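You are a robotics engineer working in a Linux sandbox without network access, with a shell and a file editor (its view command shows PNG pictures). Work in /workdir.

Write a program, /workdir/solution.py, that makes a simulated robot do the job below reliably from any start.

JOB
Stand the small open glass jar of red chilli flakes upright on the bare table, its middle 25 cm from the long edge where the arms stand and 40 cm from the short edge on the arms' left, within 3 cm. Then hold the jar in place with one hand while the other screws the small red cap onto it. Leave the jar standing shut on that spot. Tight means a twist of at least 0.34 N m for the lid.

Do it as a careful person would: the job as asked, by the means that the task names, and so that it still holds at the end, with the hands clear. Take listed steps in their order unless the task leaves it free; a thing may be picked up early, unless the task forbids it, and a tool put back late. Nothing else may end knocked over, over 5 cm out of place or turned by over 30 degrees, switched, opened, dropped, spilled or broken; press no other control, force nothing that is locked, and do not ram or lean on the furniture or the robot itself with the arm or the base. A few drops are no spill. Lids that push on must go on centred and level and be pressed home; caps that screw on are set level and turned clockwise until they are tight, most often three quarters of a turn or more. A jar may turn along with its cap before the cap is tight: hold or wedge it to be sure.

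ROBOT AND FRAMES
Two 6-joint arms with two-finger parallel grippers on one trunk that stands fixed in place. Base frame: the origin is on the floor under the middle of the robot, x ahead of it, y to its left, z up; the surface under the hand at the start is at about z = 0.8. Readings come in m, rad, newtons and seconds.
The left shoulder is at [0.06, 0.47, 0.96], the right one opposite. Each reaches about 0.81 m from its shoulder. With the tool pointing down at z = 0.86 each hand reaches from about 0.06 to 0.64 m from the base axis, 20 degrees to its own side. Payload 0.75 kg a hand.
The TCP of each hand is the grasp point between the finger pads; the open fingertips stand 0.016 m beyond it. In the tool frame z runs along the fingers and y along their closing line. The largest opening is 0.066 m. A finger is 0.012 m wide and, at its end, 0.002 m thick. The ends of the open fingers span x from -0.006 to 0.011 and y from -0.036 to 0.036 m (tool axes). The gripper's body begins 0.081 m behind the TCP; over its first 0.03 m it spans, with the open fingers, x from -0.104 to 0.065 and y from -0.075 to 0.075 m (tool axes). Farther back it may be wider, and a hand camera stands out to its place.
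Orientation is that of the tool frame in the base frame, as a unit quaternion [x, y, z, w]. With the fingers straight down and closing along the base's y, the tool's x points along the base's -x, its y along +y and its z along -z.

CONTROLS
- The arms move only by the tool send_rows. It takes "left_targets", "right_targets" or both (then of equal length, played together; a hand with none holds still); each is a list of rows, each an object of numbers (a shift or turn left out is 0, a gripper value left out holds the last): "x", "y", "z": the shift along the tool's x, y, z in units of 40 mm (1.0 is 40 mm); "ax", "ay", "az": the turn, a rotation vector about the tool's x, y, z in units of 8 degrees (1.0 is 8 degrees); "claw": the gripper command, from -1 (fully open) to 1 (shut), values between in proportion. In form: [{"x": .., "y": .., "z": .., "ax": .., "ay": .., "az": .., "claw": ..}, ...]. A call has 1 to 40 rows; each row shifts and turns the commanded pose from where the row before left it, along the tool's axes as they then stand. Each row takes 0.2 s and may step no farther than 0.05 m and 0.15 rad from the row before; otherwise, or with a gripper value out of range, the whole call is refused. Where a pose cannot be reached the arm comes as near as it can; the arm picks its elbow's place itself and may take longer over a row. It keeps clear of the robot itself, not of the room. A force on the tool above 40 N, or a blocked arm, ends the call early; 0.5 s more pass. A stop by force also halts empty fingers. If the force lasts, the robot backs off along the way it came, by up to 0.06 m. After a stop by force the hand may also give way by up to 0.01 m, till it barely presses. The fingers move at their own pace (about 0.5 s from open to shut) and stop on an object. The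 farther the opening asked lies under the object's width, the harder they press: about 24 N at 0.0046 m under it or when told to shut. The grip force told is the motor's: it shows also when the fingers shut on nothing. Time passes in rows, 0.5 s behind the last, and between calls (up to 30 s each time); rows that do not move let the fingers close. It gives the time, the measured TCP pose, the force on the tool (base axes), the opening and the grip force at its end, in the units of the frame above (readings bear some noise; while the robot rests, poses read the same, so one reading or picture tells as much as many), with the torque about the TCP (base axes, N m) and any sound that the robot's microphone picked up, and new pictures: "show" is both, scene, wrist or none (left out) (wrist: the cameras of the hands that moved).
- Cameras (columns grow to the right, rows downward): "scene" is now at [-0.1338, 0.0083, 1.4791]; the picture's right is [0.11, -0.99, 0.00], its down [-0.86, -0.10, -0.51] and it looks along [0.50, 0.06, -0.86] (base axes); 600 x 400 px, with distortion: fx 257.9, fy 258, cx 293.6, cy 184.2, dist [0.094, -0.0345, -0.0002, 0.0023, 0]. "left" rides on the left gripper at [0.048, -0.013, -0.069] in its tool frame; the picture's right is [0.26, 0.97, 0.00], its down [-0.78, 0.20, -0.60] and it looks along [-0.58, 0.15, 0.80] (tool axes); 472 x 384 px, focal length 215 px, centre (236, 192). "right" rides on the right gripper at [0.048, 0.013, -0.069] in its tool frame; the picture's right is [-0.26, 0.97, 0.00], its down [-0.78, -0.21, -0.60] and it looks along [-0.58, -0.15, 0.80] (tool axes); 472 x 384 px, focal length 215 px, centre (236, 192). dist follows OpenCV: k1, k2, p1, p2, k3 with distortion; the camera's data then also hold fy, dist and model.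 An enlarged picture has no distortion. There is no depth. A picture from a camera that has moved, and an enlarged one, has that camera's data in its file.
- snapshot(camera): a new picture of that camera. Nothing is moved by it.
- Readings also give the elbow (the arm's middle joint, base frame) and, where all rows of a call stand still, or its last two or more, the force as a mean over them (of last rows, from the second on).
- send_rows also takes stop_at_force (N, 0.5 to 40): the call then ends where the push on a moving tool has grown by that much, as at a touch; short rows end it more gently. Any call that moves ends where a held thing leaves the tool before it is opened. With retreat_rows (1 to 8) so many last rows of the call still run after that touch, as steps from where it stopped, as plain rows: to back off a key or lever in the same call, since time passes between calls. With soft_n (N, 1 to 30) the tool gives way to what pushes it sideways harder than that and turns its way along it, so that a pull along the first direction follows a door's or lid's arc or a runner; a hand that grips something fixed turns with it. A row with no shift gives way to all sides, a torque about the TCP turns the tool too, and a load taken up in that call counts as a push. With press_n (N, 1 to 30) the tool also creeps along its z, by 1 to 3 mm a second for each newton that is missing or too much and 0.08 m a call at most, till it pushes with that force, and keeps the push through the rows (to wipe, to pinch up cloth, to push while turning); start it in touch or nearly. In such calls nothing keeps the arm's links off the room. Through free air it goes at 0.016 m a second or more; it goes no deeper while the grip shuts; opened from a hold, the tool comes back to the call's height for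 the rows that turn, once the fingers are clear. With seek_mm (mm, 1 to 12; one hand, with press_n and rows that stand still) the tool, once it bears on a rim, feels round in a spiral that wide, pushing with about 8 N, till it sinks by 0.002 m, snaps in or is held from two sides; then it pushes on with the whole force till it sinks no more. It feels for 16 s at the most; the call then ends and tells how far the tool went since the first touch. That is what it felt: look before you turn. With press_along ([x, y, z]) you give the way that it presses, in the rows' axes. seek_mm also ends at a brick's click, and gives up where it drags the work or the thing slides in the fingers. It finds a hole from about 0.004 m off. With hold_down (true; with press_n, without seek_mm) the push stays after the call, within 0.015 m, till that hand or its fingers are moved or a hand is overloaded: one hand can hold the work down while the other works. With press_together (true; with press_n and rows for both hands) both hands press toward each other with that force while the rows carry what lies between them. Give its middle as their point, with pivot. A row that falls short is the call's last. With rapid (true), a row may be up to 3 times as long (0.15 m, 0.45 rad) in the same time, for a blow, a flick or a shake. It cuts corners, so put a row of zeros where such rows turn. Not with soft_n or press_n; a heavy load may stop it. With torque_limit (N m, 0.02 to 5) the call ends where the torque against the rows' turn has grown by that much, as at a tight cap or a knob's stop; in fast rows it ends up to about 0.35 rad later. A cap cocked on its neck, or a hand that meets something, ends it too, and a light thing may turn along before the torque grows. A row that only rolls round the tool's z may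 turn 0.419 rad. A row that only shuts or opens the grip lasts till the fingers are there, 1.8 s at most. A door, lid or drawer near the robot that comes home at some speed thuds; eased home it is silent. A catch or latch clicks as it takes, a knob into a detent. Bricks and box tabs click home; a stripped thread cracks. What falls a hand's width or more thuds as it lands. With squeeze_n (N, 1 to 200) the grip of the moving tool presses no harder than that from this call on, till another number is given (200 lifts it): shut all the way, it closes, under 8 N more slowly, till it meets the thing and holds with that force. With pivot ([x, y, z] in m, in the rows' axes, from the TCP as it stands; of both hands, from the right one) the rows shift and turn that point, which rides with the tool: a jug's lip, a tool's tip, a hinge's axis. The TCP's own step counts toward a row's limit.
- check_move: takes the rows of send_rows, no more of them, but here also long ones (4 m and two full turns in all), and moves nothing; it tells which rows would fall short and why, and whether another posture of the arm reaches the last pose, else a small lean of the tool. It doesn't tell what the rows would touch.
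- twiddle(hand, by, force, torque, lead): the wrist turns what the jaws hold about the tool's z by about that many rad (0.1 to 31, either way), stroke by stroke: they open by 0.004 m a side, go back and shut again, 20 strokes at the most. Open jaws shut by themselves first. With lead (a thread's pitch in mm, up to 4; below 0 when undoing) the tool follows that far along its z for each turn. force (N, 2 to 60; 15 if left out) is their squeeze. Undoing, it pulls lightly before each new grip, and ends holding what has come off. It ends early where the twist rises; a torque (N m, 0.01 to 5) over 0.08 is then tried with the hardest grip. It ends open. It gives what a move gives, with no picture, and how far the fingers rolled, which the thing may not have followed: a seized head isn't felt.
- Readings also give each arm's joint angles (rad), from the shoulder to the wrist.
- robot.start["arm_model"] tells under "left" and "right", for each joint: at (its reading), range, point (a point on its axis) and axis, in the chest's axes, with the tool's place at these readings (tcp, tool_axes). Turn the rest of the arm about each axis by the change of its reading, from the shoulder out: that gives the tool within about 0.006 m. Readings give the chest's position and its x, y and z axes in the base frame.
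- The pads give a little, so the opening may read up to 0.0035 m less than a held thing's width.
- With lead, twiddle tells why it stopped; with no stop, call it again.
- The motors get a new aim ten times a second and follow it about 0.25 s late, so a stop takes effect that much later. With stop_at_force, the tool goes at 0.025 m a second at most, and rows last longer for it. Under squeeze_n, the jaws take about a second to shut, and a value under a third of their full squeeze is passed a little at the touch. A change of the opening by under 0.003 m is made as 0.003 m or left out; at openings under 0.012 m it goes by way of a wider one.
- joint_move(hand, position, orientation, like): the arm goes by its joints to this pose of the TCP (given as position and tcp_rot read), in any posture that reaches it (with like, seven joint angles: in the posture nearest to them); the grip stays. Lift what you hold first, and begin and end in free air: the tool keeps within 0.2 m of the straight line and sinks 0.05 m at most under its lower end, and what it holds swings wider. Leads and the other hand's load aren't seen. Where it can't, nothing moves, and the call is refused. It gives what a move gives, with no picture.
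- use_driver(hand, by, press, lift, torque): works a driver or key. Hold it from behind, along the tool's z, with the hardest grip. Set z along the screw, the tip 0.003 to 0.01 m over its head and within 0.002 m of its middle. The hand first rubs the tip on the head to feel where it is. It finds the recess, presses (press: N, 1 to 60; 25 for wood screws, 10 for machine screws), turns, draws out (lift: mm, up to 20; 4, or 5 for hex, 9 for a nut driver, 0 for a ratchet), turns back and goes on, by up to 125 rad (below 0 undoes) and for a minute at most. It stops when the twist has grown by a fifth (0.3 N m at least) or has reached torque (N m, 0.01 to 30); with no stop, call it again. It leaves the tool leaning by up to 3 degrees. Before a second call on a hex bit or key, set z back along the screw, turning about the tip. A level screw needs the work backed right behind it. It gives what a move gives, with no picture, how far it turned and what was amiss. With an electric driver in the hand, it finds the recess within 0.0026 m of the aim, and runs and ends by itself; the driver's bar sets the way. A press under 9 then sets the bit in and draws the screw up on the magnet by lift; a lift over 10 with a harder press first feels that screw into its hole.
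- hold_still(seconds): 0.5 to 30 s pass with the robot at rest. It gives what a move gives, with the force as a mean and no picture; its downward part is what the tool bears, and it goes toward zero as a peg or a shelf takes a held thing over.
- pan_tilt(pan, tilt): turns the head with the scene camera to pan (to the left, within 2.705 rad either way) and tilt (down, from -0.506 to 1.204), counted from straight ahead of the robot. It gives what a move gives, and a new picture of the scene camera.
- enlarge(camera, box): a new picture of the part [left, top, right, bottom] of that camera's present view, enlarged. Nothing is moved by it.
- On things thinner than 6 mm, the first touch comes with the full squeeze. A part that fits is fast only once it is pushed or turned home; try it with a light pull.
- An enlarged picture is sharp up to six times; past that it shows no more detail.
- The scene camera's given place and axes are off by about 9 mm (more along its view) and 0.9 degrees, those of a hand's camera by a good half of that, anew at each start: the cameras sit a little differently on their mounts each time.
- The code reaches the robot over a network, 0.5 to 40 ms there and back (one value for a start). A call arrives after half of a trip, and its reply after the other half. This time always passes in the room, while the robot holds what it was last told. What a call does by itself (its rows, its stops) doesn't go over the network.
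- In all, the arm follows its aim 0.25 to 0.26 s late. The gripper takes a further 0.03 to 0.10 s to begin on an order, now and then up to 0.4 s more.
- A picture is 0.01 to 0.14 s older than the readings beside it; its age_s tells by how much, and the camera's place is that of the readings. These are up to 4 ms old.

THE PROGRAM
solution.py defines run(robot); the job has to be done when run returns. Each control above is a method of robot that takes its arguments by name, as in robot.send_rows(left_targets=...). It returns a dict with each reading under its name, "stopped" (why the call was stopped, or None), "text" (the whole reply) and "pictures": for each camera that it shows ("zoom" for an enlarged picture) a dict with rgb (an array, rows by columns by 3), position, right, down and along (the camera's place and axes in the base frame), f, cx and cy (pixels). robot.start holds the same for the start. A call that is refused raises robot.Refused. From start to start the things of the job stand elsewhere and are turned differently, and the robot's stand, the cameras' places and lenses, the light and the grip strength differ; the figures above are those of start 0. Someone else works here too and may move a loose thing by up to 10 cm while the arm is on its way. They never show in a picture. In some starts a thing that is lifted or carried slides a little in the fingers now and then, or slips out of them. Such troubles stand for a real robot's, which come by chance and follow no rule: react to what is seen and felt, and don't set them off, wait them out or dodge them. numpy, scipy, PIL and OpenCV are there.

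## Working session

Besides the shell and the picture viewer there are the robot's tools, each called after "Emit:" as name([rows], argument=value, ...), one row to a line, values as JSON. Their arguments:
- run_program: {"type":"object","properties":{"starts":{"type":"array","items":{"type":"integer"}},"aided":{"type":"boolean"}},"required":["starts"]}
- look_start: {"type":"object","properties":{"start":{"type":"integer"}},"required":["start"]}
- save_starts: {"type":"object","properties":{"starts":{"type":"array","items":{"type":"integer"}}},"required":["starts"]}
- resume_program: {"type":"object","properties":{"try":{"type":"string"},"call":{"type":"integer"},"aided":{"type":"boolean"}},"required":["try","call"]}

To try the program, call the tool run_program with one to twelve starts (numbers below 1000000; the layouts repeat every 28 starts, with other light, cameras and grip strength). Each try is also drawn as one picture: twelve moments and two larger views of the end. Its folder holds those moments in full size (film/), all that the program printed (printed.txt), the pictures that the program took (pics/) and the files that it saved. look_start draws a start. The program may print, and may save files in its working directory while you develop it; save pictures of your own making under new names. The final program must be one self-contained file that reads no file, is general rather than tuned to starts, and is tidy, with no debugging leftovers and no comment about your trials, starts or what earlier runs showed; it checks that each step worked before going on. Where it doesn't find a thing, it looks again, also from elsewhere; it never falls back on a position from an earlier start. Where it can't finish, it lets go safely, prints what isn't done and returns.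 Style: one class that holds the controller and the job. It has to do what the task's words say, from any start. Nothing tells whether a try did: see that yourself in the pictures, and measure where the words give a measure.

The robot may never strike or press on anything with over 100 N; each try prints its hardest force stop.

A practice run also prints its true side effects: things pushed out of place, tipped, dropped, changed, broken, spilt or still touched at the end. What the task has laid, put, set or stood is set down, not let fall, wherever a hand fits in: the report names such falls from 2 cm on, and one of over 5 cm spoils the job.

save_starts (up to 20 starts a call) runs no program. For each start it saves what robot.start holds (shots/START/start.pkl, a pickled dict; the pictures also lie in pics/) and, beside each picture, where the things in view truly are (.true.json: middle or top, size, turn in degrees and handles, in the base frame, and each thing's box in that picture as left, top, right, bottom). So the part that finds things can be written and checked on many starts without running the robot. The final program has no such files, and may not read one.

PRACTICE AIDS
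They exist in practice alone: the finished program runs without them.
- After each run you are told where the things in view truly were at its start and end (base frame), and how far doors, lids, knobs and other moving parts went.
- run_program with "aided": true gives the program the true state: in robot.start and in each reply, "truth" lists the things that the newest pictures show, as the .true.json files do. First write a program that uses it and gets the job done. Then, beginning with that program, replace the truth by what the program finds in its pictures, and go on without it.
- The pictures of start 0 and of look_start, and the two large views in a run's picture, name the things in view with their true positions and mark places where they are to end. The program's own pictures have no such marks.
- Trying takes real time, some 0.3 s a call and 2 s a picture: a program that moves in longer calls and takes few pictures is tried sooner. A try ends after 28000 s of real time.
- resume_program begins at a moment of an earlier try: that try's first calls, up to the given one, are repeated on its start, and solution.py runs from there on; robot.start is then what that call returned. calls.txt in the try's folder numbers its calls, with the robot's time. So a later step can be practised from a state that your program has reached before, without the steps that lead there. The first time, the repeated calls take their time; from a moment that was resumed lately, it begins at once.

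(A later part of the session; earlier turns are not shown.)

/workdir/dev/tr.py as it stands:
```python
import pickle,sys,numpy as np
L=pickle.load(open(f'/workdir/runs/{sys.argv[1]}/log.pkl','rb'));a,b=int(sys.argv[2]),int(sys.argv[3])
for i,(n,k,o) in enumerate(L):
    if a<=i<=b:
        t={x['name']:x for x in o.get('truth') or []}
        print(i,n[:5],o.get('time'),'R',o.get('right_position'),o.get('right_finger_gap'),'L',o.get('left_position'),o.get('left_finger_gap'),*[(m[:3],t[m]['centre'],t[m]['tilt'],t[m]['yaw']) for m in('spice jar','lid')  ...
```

```bash
cd /workdir; grep -v "^H" runs/026_start35/out.txt | tail -8 | cut -c1-170; grep "^H" runs/026_start35/out.txt
```

```text
== regrip_cap #43 t 233.3
    drive #46 l send at [502.2 134.5 902.9] miss [-0.8 -0.7  0.4] 0.3 F [-24.7, 16.2, -5.4] tw -0.05 rMz -0.03 gap 47.9 el 0.76 t 238.4
  gauge #48 off [  0.   -0.2 -14.9] tilts [ 0.1 -0. ] [0.2 1. ] [0.52 0.73] free | truth [  0.   0. -14.] 0 0 yaw -88.0 16.0
    drive #49 l send at [499.2 135.6 903. ] miss [ 1.1 -0.5  0.9] 0.4 F [-10.9, 8.7, -1.4] tw -0.06 rMz -0.05 gap 47.9 el 0.76 t 240.6
  gauge #51 off [  0.   -0.2 -15. ] tilts [ 0.1 -0. ] [0.  0.9] [0.54 0.73] free | truth [  0.   0. -14.] 0 0 yaw -88.0 16.0
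== shut cap #51 t 241.3
    drive #53 l send at [499.  136.  902.9] miss [-0.6  0.4 -1.9] 2.1 F [12.8, -8.3, 15.2] tw 0.52 rMz -0.42 gap 37.7 el 0.75 t 243.6
  gauge #55 off [  1.1  -0.1 -16.3] tilts [ 0. -0.] [0.8 0.9] [0.48 0.77] held | truth [  0.   0. -14.] 0 0 yaw -88.0 14.0
H aim 2217.4 q 2251.0 head 1631.3 tw 0.534 rMz -0.400 14.0 -88.0
H aim 2223.4 q 2251.0 head 1628.5 tw 0.523 rMz -0.390 14.0 -88.0
H aim 2229.4 q 2251.0 head 1628.5 tw 0.395 rMz -0.330 14.0 -88.0
H aim 2235.4 q 2251.0 head 1628.5 tw 0.256 rMz -0.230 14.0 -88.0
H aim 2241.4 q 2251.0 head 1631.3 tw 0.275 rMz -0.220 14.0 -88.0
H aim 2247.4 q 2251.0 head 1631.3 tw 0.151 rMz -0.130 14.0 -88.0
H aim 2253.4 q 2251.0 head 1631.3 tw -0.014 rMz 0.000 14.0 -88.0
H aim 2259.4 q 2251.0 head 1631.3 tw 0.013 rMz -0.060 14.0 -88.0
H aim 2265.4 q 2253.0 head 1634.1 tw -0.136 rMz 0.070 14.0 -88.0
H aim 2271.4 q 2255.0 head 1634.2 tw -0.160 rMz 0.040 14.0 -88.0
H aim 2277.4 q 2255.0 head 1634.1 tw -0.278 rMz 0.150 14.0 -88.0
H aim 2283.4 q 2258.0 head 1637.0 tw -0.337 rMz 0.210 14.0 -88.0
H aim 2289.4 q 2260.0 head 1639.8 tw -0.346 rMz 0.210 15.0 -88.0
H aim 2295.4 q 2269.0 head 1647.0 tw -0.346 rMz 0.240 15.0 -87.0
H aim 2301.4 q 2269.0 head 1648.3 tw -0.335 rMz 0.210 15.0 -87.0
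H aim 2307.4 q 2278.0 head 1655.4 tw -0.381 rMz 0.220 15.0 -87.0
H aim 2313.4 q 2281.0 head 1659.6 tw -0.381 rMz 0.220 16.0 -87.0
H aim 2307.4 q 2285.0 head 1664.0 tw -0.252 rMz 0.230 16.0 -87.0
H aim 2301.4 q 2286.0 head 1664.0 tw -0.279 rMz 0.190 16.0 -87.0
H aim 2295.4 q 2286.0 head 1664.0 tw -0.187 rMz 0.100 16.0 -87.0
H aim 2289.4 q 2285.0 head 1664.0 tw -0.038 rMz 0.040 16.0 -87.0
H aim 2283.4 q 2285.0 head 1664.0 tw -0.029 rMz 0.070 16.0 -87.0
H aim 2277.4 q 2283.0 head 1661.1 tw 0.090 rMz -0.050 16.0 -87.0
H aim 2271.4 q 2283.0 head 1661.2 tw 0.242 rMz -0.160 16.0 -87.0
H aim 2265.4 q 2283.0 head 1661.1 tw 0.173 rMz -0.140 16.0 -87.0
H aim 2259.4 q 2281.0 head 1659.6 tw 0.331 rMz -0.240 16.0 -87.0
H aim 2253.4 q 2281.0 head 1659.6 tw 0.333 rMz -0.270 16.0 -87.0
H aim 2247.4 q 2278.0 head 1655.4 tw 0.546 rMz -0.370 16.0 -87.0
H aim 2241.4 q 2271.0 head 1651.1 tw 0.533 rMz -0.400 15.0 -87.0
H aim 2235.4 q 2271.0 head 1648.3 tw 0.506 rMz -0.380 15.0 -87.0
H aim 2229.4 q 2262.0 head 1642.6 tw 0.541 rMz -0.380 15.0 -87.0
H aim 2223.4 q 2257.0 head 1634.1 tw 0.549 rMz -0.430 14.0 -87.0
H aim 2217.4 q 2255.0 head 1634.1 tw 0.528 rMz -0.420 14.0 -87.0
H aim 2211.4 q 2246.0 head 1625.6 tw 0.527 rMz -0.430 14.0 -87.0
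H aim 2205.4 q 2243.0 head 1622.8 tw 0.576 rMz -0.430 14.0 -87.0
H aim 2199.4 q 2238.0 head 1617.1 tw 0.565 rMz -0.450 13.0 -87.0
H aim 2193.4 q 2232.0 head 1611.4 tw 0.576 rMz -0.440 13.0 -87.0
```

```bash
cd /workdir; awk '/binds before/{n++} n>=4' runs/025_start38/out.txt | head -40 | cut -c1-190; grep "gap" runs/025_start54/out.txt | tail -3 | cut -c1-60; python dev/tr.py 025_start54 232 241 | grep -v enlar| cut -c1-170
```

```text
Setback: the cap binds before it is down.
== regroup #437 t 535.7
    drive #440 l send at [491.3 127.6 940.6] miss [ 1.7 -1.3  4.4] 0.6 F [-17.6, 13.7, -8.1] tw -0.05 rMz -0.02 gap 65.8 el 0.75 t 539.3
    drive #441 l send at [ 454.6  157.8 1001.8] miss [-0.7 -0.5 -1.8] 0.2 F [23.9, -18.0, 7.2] tw 0.03 rMz -0.02 gap 65.8 el 0.99 t 540.8
    drive #442 l send at [ 324.3  444.5 1144.3] miss [ 5.7 -2.8 -4.3] 1.3 F [13.7, -3.0, 9.1] tw -0.00 rMz -0.02 gap 65.8 el 1.58 t 544.8
    drive #444 r send at [493.1 135.  933.5] miss [ 1.6 -0.1 11.5] 1.2 F [17.3, 20.2, -8.3]  rMz 0.04 gap 65.9 el 1.07 t 548.2
    drive #445 r send at [464.5  96.3 999.5] miss [ 1.  -2.1  0.5] 0.5 F [14.5, 21.7, -3.5]  rMz -0.06 gap 65.9 el 1.36 t 549.7
    drive #446 r join at [ 326.7 -441.4 1144.1] miss [ 3.3 -0.5 -4.1] 1.6 F [13.8, 2.4, 9.5]  rMz -0.07 gap 65.9 el 1.58 t 552.7
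== search jar #446 t 552.7
  locate #448 jar shares [0.74 0.74 0.74] foot [490.3 129.9 801. ] tilt [0. 0.] -truth [-1.7  0.9  1. ] (tilt 0)
  locate #449 cap shares [0.3  0.3  0.29]
== take_cap #449 t 552.7
== search cap #449 t 552.7
  locate #451 cap shares [0.36 0.33 0.33]
  locate #453 cap shares [0.36 0.36 0.36]
  locate #455 cap shares [0.4  0.39 0.38]
    drive #456 l send at [ 320.8  252.9 1053.8] miss [-0.8 -2.9 -3.8] 0.7 F [0.6, -1.5, 8.0] tw 0.02 rMz 0.02 gap 65.8 el 1.88 t 555.6
  look #457 left 80 change [ 0.6 -0.  -1.2] [ 0.1 -0.2 -0. ] play [-0.1  0.1 -0.   0.  -0.1 -0.1]
  locate #457 cap shares [0.24 0.24 0.24]
    drive #458 l send at [ 494.8  246.8 1050. ] miss [5.2 3.2 0. ] 0.6 F [-17.3, 10.6, -9.4] tw 0.03 rMz -0.01 gap 65.8 el 1.32 t 559.3
  look #459 left 80 change [ 0.4 -0.1 -0.1] [-0.1  0.1 -0.1] play [ 0.  -0.1  0.1  0.   0.   0. ]
  locate #459 cap shares []
    drive #460 l send at [ 498.3   48.7 1049.3] miss [1.6 1.5 0.5] 0.3 F [-2.6, 4.3, 1.4] tw -0.05 rMz 0.02 gap 65.8 el 0.58 t 563.2
  look #461 left 80 change [ 0.7 -0.4 -0. ] [-0.2 -0.1  0. ] play [-0.  -0.  -0.  -0.1  0.   0. ]
  locate #461 cap shares []
    drive #462 l send at [ 318.8    0.1 1041.4] miss [ 1.2 -0.1  8.6] 1.0 F [11.8, -28.2, 6.9] tw -0.04 rMz 0.01 gap 65.8 el 0.83 t 566.5
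  look #463 left 80 change [-0.1  0.7  0.2] [0.2 0.1 0.1] play [-0.1 -0.  -0.  -0.1 -0.  -0.1]
  locate #463 cap shares []
    drive #464 l send at [ 329.1  442.  1147.6] miss [ 0.9 -0.3 -7.6] 1.5 F [14.2, -2.7, 9.4] tw 0.02 rMz 0.05 gap 65.8 el 1.56 t 571.5
    drive #465 r send at [ 322.  -252.4 1052.8] miss [-2.   2.4 -2.8] 1.1 F [1.0, -0.1, 8.2]  rMz 0.01 gap 65.9 el 1.94 t 573.2
  look #466 right 80 change [-0.4  1.6 -0.8] [ 0.  -0.1  0.2] play [-0.   0.  -0.1 -0.  -0.   0.1]
  locate #466 cap shares []
    drive #467 r send at [ 499.2 -249.3 1049.3] miss [ 0.8 -0.7  0.7] 0.2 F [-17.2, -7.6, -8.9]  rMz 0.03 gap 65.9 el 1.35 t 576.5
  look #468 right 80 change [0.7 0.1 0.5] [ 0.  -0.1 -0.1] play [ 0.  -0.   0.  -0.1  0.1  0.1]
  locate #468 cap shares []
    drive #469 r send at [ 498.7  -50.5 1049.5] miss [1.2 0.4 0.5] 0.4 F [-24.5, -23.4, -14.4]  rMz -0.01 gap 65.9 el 0.58 t 579.8
  look #470 right 80 change [-0.5  0.6  0.3] [-0.1 -0.1  0.1] play [ 0.  -0.   0.  -0.1  0.2  0. ]
  locate #470 cap shares [0.19 0.1  0.09]
    drive #471 r send at [ 320.1    1.  1042.9] miss [-0.1 -1.   7.1] 0.7 F [13.1, 23.1, 7.2]  rMz 0.05 gap 65.9 el 1.09 t 583.5
  look #472 right 80 change [-0.2 -0.   0.1] [0. 0. 0.] play [-0.   0.  -0.   0.  -0.   0.1]
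    drive #249 r send at [498.9 139.3 941.4] miss [-0.1  1.1
    drive #250 r send at [ 468.5  100.7 1001.1] miss [ 1.1 -
    drive #251 r join at [ 325.3 -443.1 1147.7] miss [ 4.7  
233 send_ 281.1 R [0.4749, 0.1556, 0.8702] 0.0398 L [0.4968, 0.1353, 0.9201] 0.0378 ('spi', [0.496, 0.137, 0.858], 2, -63.0) ('lid', [0.497, 0.138, 0.903], 2, 16.0)
234 send_ 282.1 R [0.4746, 0.1558, 0.8702] 0.0395 L [0.4963, 0.1347, 0.92] 0.0378 ('spi', [0.495, 0.136, 0.858], 2, -66.0) ('lid', [0.496, 0.137, 0.903], 2, 12.0)
235 send_ 282.9 R [0.4747, 0.1556, 0.8698] 0.0392 L [0.496, 0.1335, 0.9195] 0.0378 ('spi', [0.495, 0.135, 0.858], 2, -70.0) ('lid', [0.496, 0.136, 0.902], 2, 9.0)
236 send_ 283.6 R [0.4752, 0.1551, 0.8686] 0.0392 L [0.4964, 0.1334, 0.9181] 0.0378 ('spi', [0.495, 0.135, 0.856], 2, -72.0) ('lid', [0.496, 0.136, 0.901], 2, 5.0)
237 send_ 284.3 R [0.4747, 0.1553, 0.8683] 0.0392 L [0.4962, 0.1338, 0.9176] 0.0378 ('spi', [0.494, 0.135, 0.856], 3, -73.0) ('lid', [0.496, 0.136, 0.9], 3, 2.0)
238 send_ 285.1 R [0.4746, 0.1552, 0.8683] 0.0389 L [0.4958, 0.133, 0.9171] 0.0378 ('spi', [0.494, 0.134, 0.855], 3, -75.0) ('lid', [0.496, 0.135, 0.9], 3, -2.0)
239 send_ 286.9 R [0.4745, 0.1552, 0.8679] 0.0381 L [0.4946, 0.1319, 0.9158] 0.0378 ('spi', [0.491, 0.131, 0.855], 6, -88.0) ('lid', [0.494, 0.134, 0.899], 6, -15.0)
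240 send_ 287.7 R [0.4738, 0.1556, 0.8677] 0.0381 L [0.4945, 0.1329, 0.9154] 0.0378 ('spi', [0.49, 0.131, 0.854], 6, -88.0) ('lid', [0.494, 0.135, 0.899], 6, -17.0)
241 send_ 288.4 R [0.4737, 0.1556, 0.8674] 0.0381 L [0.4945, 0.1329, 0.9151] 0.0378 ('spi', [0.49, 0.131, 0.854], 7, -89.0) ('lid', [0.494, 0.135, 0.898], 7, -17.0)
```

```bash
cd /workdir; ls; ls dev; wc -l dev/main.py; sed -n 1,420p dev/main.py
```

```text
dev
pics
runs
shots
solution.py
start0
base.py
core.py
ed.py
fit0.py
foot.py
fric.py
kin.py
ld.py
loc.py
loc0.py
m.png
m0.png
m18.png
m27.png
m9.png
main.py
mk.sh
mont.py
o.png
old
ortho.py
s1.py
s10.py
s11.py
s12.py
s2.py
s3.py
s4.py
s5.py
s6.py
s7.py
s8.py
s9.py
summ.py
t.py
tr.py
tw.py
v.py
vis.py
1140 dev/main.py
"""Stands a spice jar on a measured spot of the table and screws its cap on.

The right hand moves and holds the jar, the left hand brings and turns the cap. The arms' readings are
a few degrees off, so the hand cameras are first placed on the table's grain to learn those errors.
"""
from types import SimpleNamespace

import cv2
import numpy as np
from scipy.ndimage import gaussian_filter1d, grey_closing, grey_opening, median_filter
from scipy.spatial.transform import Rotation

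HANDS = ("left", "right")
JOINTS = [0, 1, 3, 4, 5, 6]
WAIST, SHOULDER, ELBOW, FOREARM, WRIST, ROLL = range(6)
AHEAD, LEFT, UP = np.eye(3)
QUARTER = np.array([[0, -1], [1, 0]])
REDNESS = np.float32([1, -1.5, 0.5])
SETBACKS = (RuntimeError, ValueError, cv2.error)

TABLE_Z = 0.8
FROM_NEAR_EDGE, FROM_LEFT_EDGE, TOLERANCE = 0.25, 0.40, 0.03
TIGHT = 0.34
OPEN = 0.066
PICK_PITCH, HOLD_PITCH = np.radians([60, 12])
PICK_HEIGHT, HOLD_HEIGHT, CAP_HEIGHT = 0.05, 0.062, 0.0185
HALF_STROKE = 0.75
SEATED, HOME = -0.011, -0.014
BOWL_RADIUS, BOWL_FLOOR, BOWL_RIM = 0.075, TABLE_Z + 0.008, TABLE_Z + 0.068

# How far a thing may be from where it is expected: sideways, in height and in tilt.
STANDING, SLID, LOOSE = (0.01, 0.003, 0.002), (0.005, 0.006, 0.002), (0.005, 0.006, 0.1)

# Rings of (radius, height) over the middle of the foot span what looks red; a label is (radius, from, to).
# Support is the share of the outline that has to show, detail the size of print that is no outline.
# A thing is carried at hover over the table, and the hand may turn by lean to bring it upright.
CAP = dict(name="cap", hand="left", width=0.039, height=0.018, red_height=0.011, support=0.5, detail=0.0,
           hover=0.018, lean=0.1, in_hand=LOOSE, label=None,
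           rings=[(0.0195, 0.0), (0.0187, 0.0163), (0.0176, 0.018)])
JAR = dict(name="jar", hand="right", width=0.043, height=0.1, red_height=0.063, support=0.22, detail=0.003,
           hover=0.038, lean=0.0, in_hand=SLID, label=(0.0217, 0.0095, 0.057),
           rings=[(0.018, 0.0025), (0.0208, 0.0043), (0.0208, 0.0715), (0.0188, 0.0726)])

# Points that fill the open gripper, from boxes of x, y and z in mm of the tool frame.
GRIPPER = 1e-3 * np.vstack([
    np.stack(np.meshgrid(*[np.linspace(low, high, 9) for low, high in box]), -1).reshape(-1, 3) for box in (
        ((-8, 14), (-38, 38), (-10, 16)), ((-18, 22), (-48, 48), (-35, -10)), ((-28, 28), (-58, 58), (-75, -35)),
        ((-22, 28), (-76, 76), (-100, -75)), ((38, 63), (-26, 26), (-93, -70)), ((-40, 18), (-22, 22), (-140, -100)),
        ((-20, 20), (-30, 30), (-260, -140)), ((-117, -40), (-22, 22), (-138, -95)))])


# Geometry

def turn(vector):
    return cv2.Rodrigues(np.asarray(vector, float))[0]


def rotvec(R):
    return Rotation.from_matrix(R).as_rotvec()


def unit(v):
    return v / np.linalg.norm(v, axis=-1, keepdims=True)


def frame(R, t):
    T = np.eye(4)
    T[:3, :3], T[:3, 3] = R, t
    return T


def upright(position):
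    return frame(np.eye(3), position)


def nudge(x):
    return frame(turn(x[:3]), x[3:6])


def shifted(T, offset):
    return frame(T[:3, :3], T[:3, 3] + offset)


def place(T, points):
    return points @ T[:3, :3].T + T[:3, 3]


def level(heading):
    return np.array([np.cos(heading), np.sin(heading), 0.0])


def on_table(point):
    return np.array([point[0], point[1], TABLE_Z])


def apart(a, b):
    """Distance between two points as seen from above."""
    return np.hypot(a[0] - b[0], a[1] - b[1])


def tilt(T, axis=UP):
    return np.arccos(min(T[:3, 2] @ axis, 1))


def heading_of(T):
    """The heading of a tool pose, as hand_pose takes it."""
    return np.arctan2(-T[0, 1], T[1, 1])


def hand_pose(position, heading, pitch=np.pi / 2):
    """Tool pose with a level closing line, fingers along heading and pitched down."""
    y, z = level(heading + np.pi / 2), np.cos(pitch) * level(heading) - np.sin(pitch) * UP
    return frame(np.stack([np.cross(y, z), y, z], 1), position)


def pose_gap(goal, T):
    return np.r_[goal[:3, 3] - T[:3, 3], rotvec(goal[:3, :3] @ T[:3, :3].T)]


def is_within(gap, limits):
    """Whether a pose gap keeps to limits for the sideways distance, the height and the angle."""
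    return np.all(np.array([np.linalg.norm(gap[:2]), abs(gap[2]), np.linalg.norm(gap[3:])]) <= limits)


def jacobian(function, x, step=1e-5):
    y = function(x)
    return y, np.stack([(function(x + step * e) - y) / step for e in np.eye(len(x))], -1)


def clearance(T, centre, radius, top):
    """Room between the gripper at T and an upright cylinder."""
    points = place(T, GRIPPER)
    return np.maximum(apart(points.T, centre) - radius, points[:, 2] - top).min()


# Pictures

def as_view(picture, pose=None):
    """A picture with its camera, which stands at pose if that is known better than it is read."""
    K = np.array([[picture["f"], 0, picture["cx"] - 0.5],
                  [0, picture.get("fy", picture["f"]), picture["cy"] - 0.5], [0, 0, 1]])
    if pose is None:
        axes = np.stack([picture["right"], picture["down"], picture["along"]], 1)
        pose = frame(Rotation.from_matrix(axes).as_matrix(), picture["position"])
    return SimpleNamespace(rgb=picture["rgb"].astype(np.float32), K=K, pose=pose)


def project(K, pose, points):
    p = (points - pose[:3, 3]) @ pose[:3, :3] @ K.T
    return p[..., :2] / np.maximum(p[..., 2:], 1e-3)


def in_picture(view, pixels):
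    return ((pixels > 3) & (pixels < np.array(view.rgb.shape[1::-1]) - 4)).all(-1)


def rays(K, pose, pixels):
    return np.concatenate([pixels, np.ones_like(pixels[..., :1])], -1) @ np.linalg.inv(K).T @ pose[:3, :3].T


def on_level(K, pose, pixels, z=TABLE_Z):
    d = rays(K, pose, pixels)
    return pose[:3, 3] + d * (z - pose[2, 3]) / np.minimum(d[..., 2:], -1e-3)


def sample(image, pixels):
    pixels = np.clip(pixels, -1e4, 1e4).astype(np.float32)
    return cv2.remap(image, pixels[..., 0], pixels[..., 1], cv2.INTER_LINEAR)


def grain(rgb):
    """Band-passed brightness and warmth: the wood's pattern without the lighting."""
    g = np.log(rgb + 8)
    g = np.stack([g.mean(-1), g[..., 0] - g[..., 2]], -1)
    return cv2.GaussianBlur(g, (0, 0), 1.2) - cv2.GaussianBlur(g, (0, 0), 7)


def match_grain(seen, view, table, search, half=16):
    """Pairs patches of a hand picture with the table mosaic: pixels, mosaic pixels, weights."""
    h, w = seen.shape[:2]
    grid = np.stack(np.meshgrid(np.arange(w), np.arange(h)), -1)
    expected = sample(table.rgb, project(table.K, table.pose, on_level(view.K, view.pose, grid)))
    usable = (expected.min(-1) > 0) & (unit(rays(view.K, view.pose, grid))[..., 2] < -0.15)
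    usable = cv2.erode(usable.astype(np.uint8), np.ones((2 * half + 5,) * 2, np.uint8))
    expected = cv2.copyMakeBorder(np.clip(grain(expected), -0.15, 0.15), *[search] * 4, cv2.BORDER_CONSTANT)
    found = []
    for y in range(half, h - half, half):
        for x in range(half, w - half, half):
            patch = seen[y - half:y + half + 1, x - half:x + half + 1]
            if not usable[y, x] or not 0.006 < patch[..., 0].std() < 0.09:
                continue
            window = expected[y - half:y + half + 1 + 2 * search, x - half:x + half + 1 + 2 * search]
            score = cv2.matchTemplate(window, np.clip(patch, -0.15, 0.15), cv2.TM_CCOEFF_NORMED)
            _, best, _, (i, j) = cv2.minMaxLoc(score)
            if best < 0.5 or min(i, j) == 0 or max(i, j) == 2 * search:
                continue
            n = score[j - 1:j + 2, i - 1:i + 2]
            slope = np.array([n[1, 2] - n[1, 0], n[2, 1] - n[0, 1]]) / 2
            skew = (n[2, 2] + n[0, 0] - n[0, 2] - n[2, 0]) / 4
            bend = -np.array([[n[1, 2] + n[1, 0] - 2 * best, skew], [skew, n[2, 1] + n[0, 1] - 2 * best]])
            sharp, axes = np.linalg.eigh(bend)
            if sharp[0] > 1e-4:
                peak = np.array([x + i, y + j]) - search + np.clip(np.linalg.solve(bend, slope), -1, 1)
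                found.append([x, y, *peak, *((axes * np.sqrt(sharp / sharp[1])) @ axes.T).ravel()])
    found = np.array(found).reshape(-1, 8)
    source = project(table.K, table.pose, on_level(view.K, view.pose, found[:, 2:4]))
    return found[:, :2], source, found[:, 4:].reshape(-1, 2, 2)


def register(view, table, search):
    """Lays a hand picture on the table mosaic; gives the pairs that agree, or None."""
    seen, start, x = grain(view.rgb), view.pose, np.zeros(6)
    prior = np.diag([0.1 ** -2] * 3 + [0.03 ** -2] * 3)
    random = np.random.default_rng(0)

    def miss(x):
        return np.einsum("nij,nj->ni", weights, project(view.K, start @ nudge(x), points) - pixels)

    for reach, spread in ((search, 3.0), (8, 1.2), (3, 0.6)):
        pixels, source, weights = match_grain(seen, SimpleNamespace(K=view.K, pose=start @ nudge(x)), table, reach)
        if len(pixels) < 12:
            return None
        points = on_level(table.K, table.pose, source)
        if reach == search:
            r, J = jacobian(miss, x)
            guesses = []
            for _ in range(400):
                k = random.choice(len(r), 3, replace=False)
                A = J[k].reshape(-1, 6)
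                guesses.append(-np.linalg.solve(A.T @ A + 4 * prior, A.T @ r[k].ravel()))
            x = max(guesses, key=lambda g: np.exp(-((r + J @ g) ** 2).sum(1) / 18).sum())
        for _ in range(6):
            r, J = jacobian(miss, x)
            w = (spread / (spread ** 2 + (r ** 2).sum(1))) ** 2
            x = x - np.linalg.solve(np.einsum("n,nij,nik->jk", w, J, J) + prior,
                                    np.einsum("n,nij,ni->j", w, J, r) + prior @ x)
    good = np.linalg.norm(miss(x), axis=1) < 0.8
    if good.sum() < 25 or good.mean() < 0.6:
        return None
    keep = np.flatnonzero(good)[np.linspace(0, good.sum() - 1, min(80, good.sum())).astype(int)]
    return pixels[keep], source[keep], weights[keep]


def straight_steps(table, inward, offsets, stations):
    """Brightness steps over parallel lines on the table's level, at the slant that shows them sharpest.

    Gives each line's step, and the lines as a point on each and their common normal.
    """
    along, best = np.cross(UP, inward), None
    middles = offsets[:, None] * inward + stations.mean() * along + TABLE_Z * UP
    for slant in np.arange(-0.08, 0.081, 0.004):
        points = middles[:, None] + (stations - stations.mean())[:, None] * (along + slant * inward)
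        light = cv2.blur(np.log(sample(table.rgb, project(table.K, table.pose, points)).mean(-1) + 8), (5, 1))
        sharpness = (np.median(np.abs(light[2:] - light[:-2]), axis=1) ** 2).sum()
        if best is None or sharpness > best[0]:
            best = sharpness, light, slant
    light = median_filter(best[1], (11, 1))
    return np.median(light[4:] - light[:-4], axis=1), middles[2:-2], unit(inward - best[2] * along)


def find_goal(table):
    """The spot that the job names, measured from the table's edges; None if they don't show."""
    steps, points, near_normal = straight_steps(table, AHEAD, np.arange(0.12, 0.42, 0.001),
                                                np.arange(-0.3, 0.4, 0.002))
    # The near edge has the front of the board under it, which ends in a second step; seams have none.
    paired = [steps[k] * np.abs(steps[k - 25:k - 12]).max() for k in range(25, len(steps))]
    near = points[25 + np.argmax(paired)]
    steps, points, left_normal = straight_steps(table, -LEFT, np.arange(-0.68, -0.3, 0.001),
                                                near[0] + np.arange(0.03, 0.27, 0.002))
    left = points[np.argmax(np.abs(steps))]
    if max(paired) < 0.008 or np.abs(steps).max() < 0.025:
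        return None
    return np.linalg.solve([near_normal, left_normal, UP],
                           [near @ near_normal + FROM_NEAR_EDGE, left @ left_normal + FROM_LEFT_EDGE, TABLE_Z])


def find_bowl(view, step=0.002):
    """The middle of the pale bowl, or None."""
    grid = np.stack(np.meshgrid(np.arange(0.15, 0.72, step), np.arange(-0.55, 0.45, step), BOWL_RIM), -1)[:, :, 0]
    pale = np.log(sample(view.rgb, project(view.K, view.pose, grid)).min(-1) + 8)
    radius = np.hypot(*np.meshgrid(*[np.arange(-46, 47) * step] * 2)) - BOWL_RADIUS
    inner, outer = (np.abs(radius - middle) < 0.004 for middle in (-0.005, 0.006))
    score = cv2.filter2D(pale, -1, inner / inner.sum() - outer / outer.sum())
    return on_table(grid[np.unravel_index(score.argmax(), score.shape)]) if score.max() > 0.45 else None


def red_places(view, thing):
    """Where the thing would stand, for each red patch of about its size."""
    red = (view.rgb @ REDNESS > 0.3 * (view.rgb[..., 0] + 20)).astype(np.uint8)
    _, _, stats, middles = cv2.connectedComponentsWithStats(cv2.morphologyEx(red, cv2.MORPH_OPEN, np.ones((3, 3))))
    points = on_level(view.K, view.pose, middles[1:], TABLE_Z + thing.red_height)
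    areas = stats[1:, cv2.CC_STAT_AREA] * ((points - view.pose[:3, 3]) @ view.pose[:3, 2] / view.K[0, 0]) ** 2
    return [on_table(p) for p, area in zip(points, areas) if 4e-4 < area < 3.5e-3 and np.hypot(*p[:2]) < 0.85]


def ring(radius, height, count=72):
    angle = np.arange(count) * 2 * np.pi / count
    return np.stack([radius * np.cos(angle), radius * np.sin(angle), np.full(count, height)], 1)


def silhouette(rings, pose, view, count=90):
    """Evenly spaced points on the outline of a stack of rings, and its outward directions in the picture."""
    points = np.vstack([ring(*r) for r in rings])
    pixels = project(view.K, view.pose, place(pose, points))
    hull = cv2.convexHull(pixels.astype(np.float32), returnPoints=False).ravel()
    hull = np.r_[hull, hull[0]]
    steps = np.diff(pixels[hull], axis=0)
    along = np.r_[0, np.cumsum(np.linalg.norm(steps, axis=1))]
    at = (np.arange(count) + 0.5) * along[-1] / count
    normals = unit(steps[np.searchsorted(along, at) - 1] @ QUARTER)
    return np.stack([np.interp(at, along, c) for c in points[hull].T], 1), normals


def outline(thing, pose, view):
    """Points at which the thing's red or its label's white ends, the directions outward, and which are white."""
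    points, normals = silhouette(thing.rings, pose, view)
    if not thing.label:
        return points, normals, np.zeros(len(points), bool)
    radius, low, high = thing.label
    eye = place(np.linalg.inv(pose), view.pose[:3, 3])
    sight = points - eye
    a, b = (sight[:, :2] ** 2).sum(1), sight[:, :2] @ eye[:2]
    entry = eye[2] + sight[:, 2] * (-b - np.sqrt(np.maximum(b * b - a * (eye[:2] @ eye[:2] - radius ** 2), 0))) / a
    bare = (entry < low - 0.002) | (entry > high + 0.002)
    parts = [(points[bare], normals[bare])]
    for height, inward in ((low, UP), (high, -UP)):
        edge = ring(radius, height)
        edge = edge[(unit(eye - edge)[:, :2] * edge[:, :2]).sum(1) > 0.25 * radius]
        here, onward, inside = (project(view.K, view.pose, place(pose, edge + 1e-3 * d))
                                for d in (0, np.cross(UP, edge), inward))
        across = unit(onward - here) @ QUARTER
        parts.append((edge, across * np.sign((across * (inside - here)).sum(1))[:, None]))
    points, normals = silhouette([(radius, low), (radius, high)], pose, view)
    sides = (points[:, 2] > low + 0.002) & (points[:, 2] < high - 0.002)
    points, normals = map(np.vstack, zip(*parts, (points[sides], normals[sides])))
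    return points, normals, np.arange(len(points)) >= len(points) - sides.sum()


def find_edges(view, world, normals, white, reach, detail):
    """Where the colour ends near these points, print finer than detail aside: pixels, which are sound, their size."""
    size = np.linalg.norm(world - view.pose[:3, 3], axis=1) / view.K[0, 0]
    pace = max(0.5 * size.mean(), 0.00015)
    span = int((reach + detail) / pace) + 7
    steps = np.arange(-span, span + 1) * pace
    pixels, outward = project(view.K, view.pose, world), normals / size[:, None]
    sideways = (outward @ QUARTER)[:, None] * np.array([-2, 0, 2])[:, None] * pace
    grid = pixels[:, None, None] + outward[:, None, None] * steps[:, None, None] + sideways[:, None]
    colours = sample(view.rgb, grid.reshape(len(world), -1, 2)).reshape(len(world), -1, 3, 3).mean(2)
    half = int(detail / pace / 2)
    strength = np.where(white[:, None], grey_closing(colours[..., 2], (1, 2 * half + 1)),
                        grey_opening(colours @ REDNESS, (1, half // 3 * 2 + 1)))
    drop = -gaussian_filter1d(strength, 1.6, axis=1, order=1)
    k = 5 + np.argmax((drop / (1 + (steps / reach) ** 2))[:, 5:-5], axis=1)
    rows = np.arange(len(k))
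    before, peak, after = (drop[rows, k + d] for d in (-1, 0, 1))
    shift = np.clip(0.5 * (before - after) / np.minimum(before - 2 * peak + after, -1e-6), -1, 1)
    found = pixels + outward * (steps[k] + shift * pace)[:, None]
    inner, outer = strength[rows, k - 4], strength[rows, k + 4]
    sound = (inner > np.where(white, 0.7, 0.27) * (colours[rows, k - 4, 0] + 20)) & (outer < 0.65 * inner)
    return found, sound & in_picture(view, found), size


def fit(views, guesses, plays=((1e-4, 1e-4),)):
    """Refines guesses of (thing, pose, spread) on the outlines in all views at once.

    Each view's play is how far its camera may be turned about the first thing's top, and shifted.
    Gives the poses, and for each the largest share of its outline that a view shows where it should be.
    """
    things, starts, spreads = zip(*guesses)
    n, middle = 5 * len(things), upright(place(starts[0], things[0].height * UP))
    spreads = [np.array(s)[[0, 0, 1, 2, 2]] for s in spreads] + [np.repeat(play, 3) for play in plays]
    prior, x = np.diag(np.concatenate(spreads) ** -2), np.zeros(n + 6 * len(views))

    def poses(x):
        cameras = [middle @ nudge(d) @ np.linalg.inv(middle) @ v.pose for v, d in zip(views, x[n:].reshape(-1, 6))]
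        return cameras, [frame(T[:3, :3] @ turn([d[3], d[4], 0]), T[:3, 3] + d[:3])
                         for T, d in zip(starts, x[:n].reshape(-1, 5))]

    def misses(x):
        cameras, bodies = poses(x)
        return [((project(views[j].K, cameras[j], place(bodies[i], points)) - found) * normals).sum(1)
                for i, j, points, normals, found, _ in edges]

    for reach in (0.008, 0.008, 0.008, 0.004, 0.004, 0.002, 0.001, 0.001):
        edges, (cameras, bodies) = [], poses(x)
        for j, view in enumerate(views):
            view = SimpleNamespace(rgb=view.rgb, K=view.K, pose=cameras[j])
            for i, thing in enumerate(things):
                points, normals, white = outline(thing, bodies[i], view)
                world = place(bodies[i], points)
                found, sound, size = find_edges(view, world, normals, white, reach, thing.detail)
                shown = max(in_picture(view, project(view.K, view.pose, world)).sum(), 0.6 * len(points))
                edges.append((i, j, points[sound], (normals * size[:, None])[sound], found[sound], shown))
        r0, J = jacobian(lambda x: np.concatenate(misses(x)), x)
        x0, width = x, 0.4 * reach
        for _ in range(8):
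            r = r0 + J @ (x - x0)
            w = (width / (width ** 2 + r ** 2)) ** 2 / 6
            x = x - np.linalg.solve(J.T @ (J * w[:, None]) + prior, J.T @ (w * r) + prior @ x)
    shares = [np.sum(np.abs(r) < 0.0007) / e[5] for e, r in zip(edges, misses(x))]
    return poses(x)[1], np.reshape(shares, (len(views), -1)).max(0)


def locate(view, thing, starts, spread):
    """The pose, refined from the best of these starts, at which a view shows the thing, or None; and its share."""
    best, found = thing.support, None
    for start in starts:
        toward = unit(view.pose[:3, 3] - start[:3, 3]) * [1, 1, 0]
        for nearer in (0, 0.004):
            (pose,), (share,) = fit([view], [(thing, shifted(start, nearer * toward), spread)])
            if share > best:
                best, found = share, pose
    return found, best


class JarCapper:
    """The arms' controller and the job. A step that finds something amiss raises RuntimeError."""

    def __init__(self, robot):
        self.robot = robot
```

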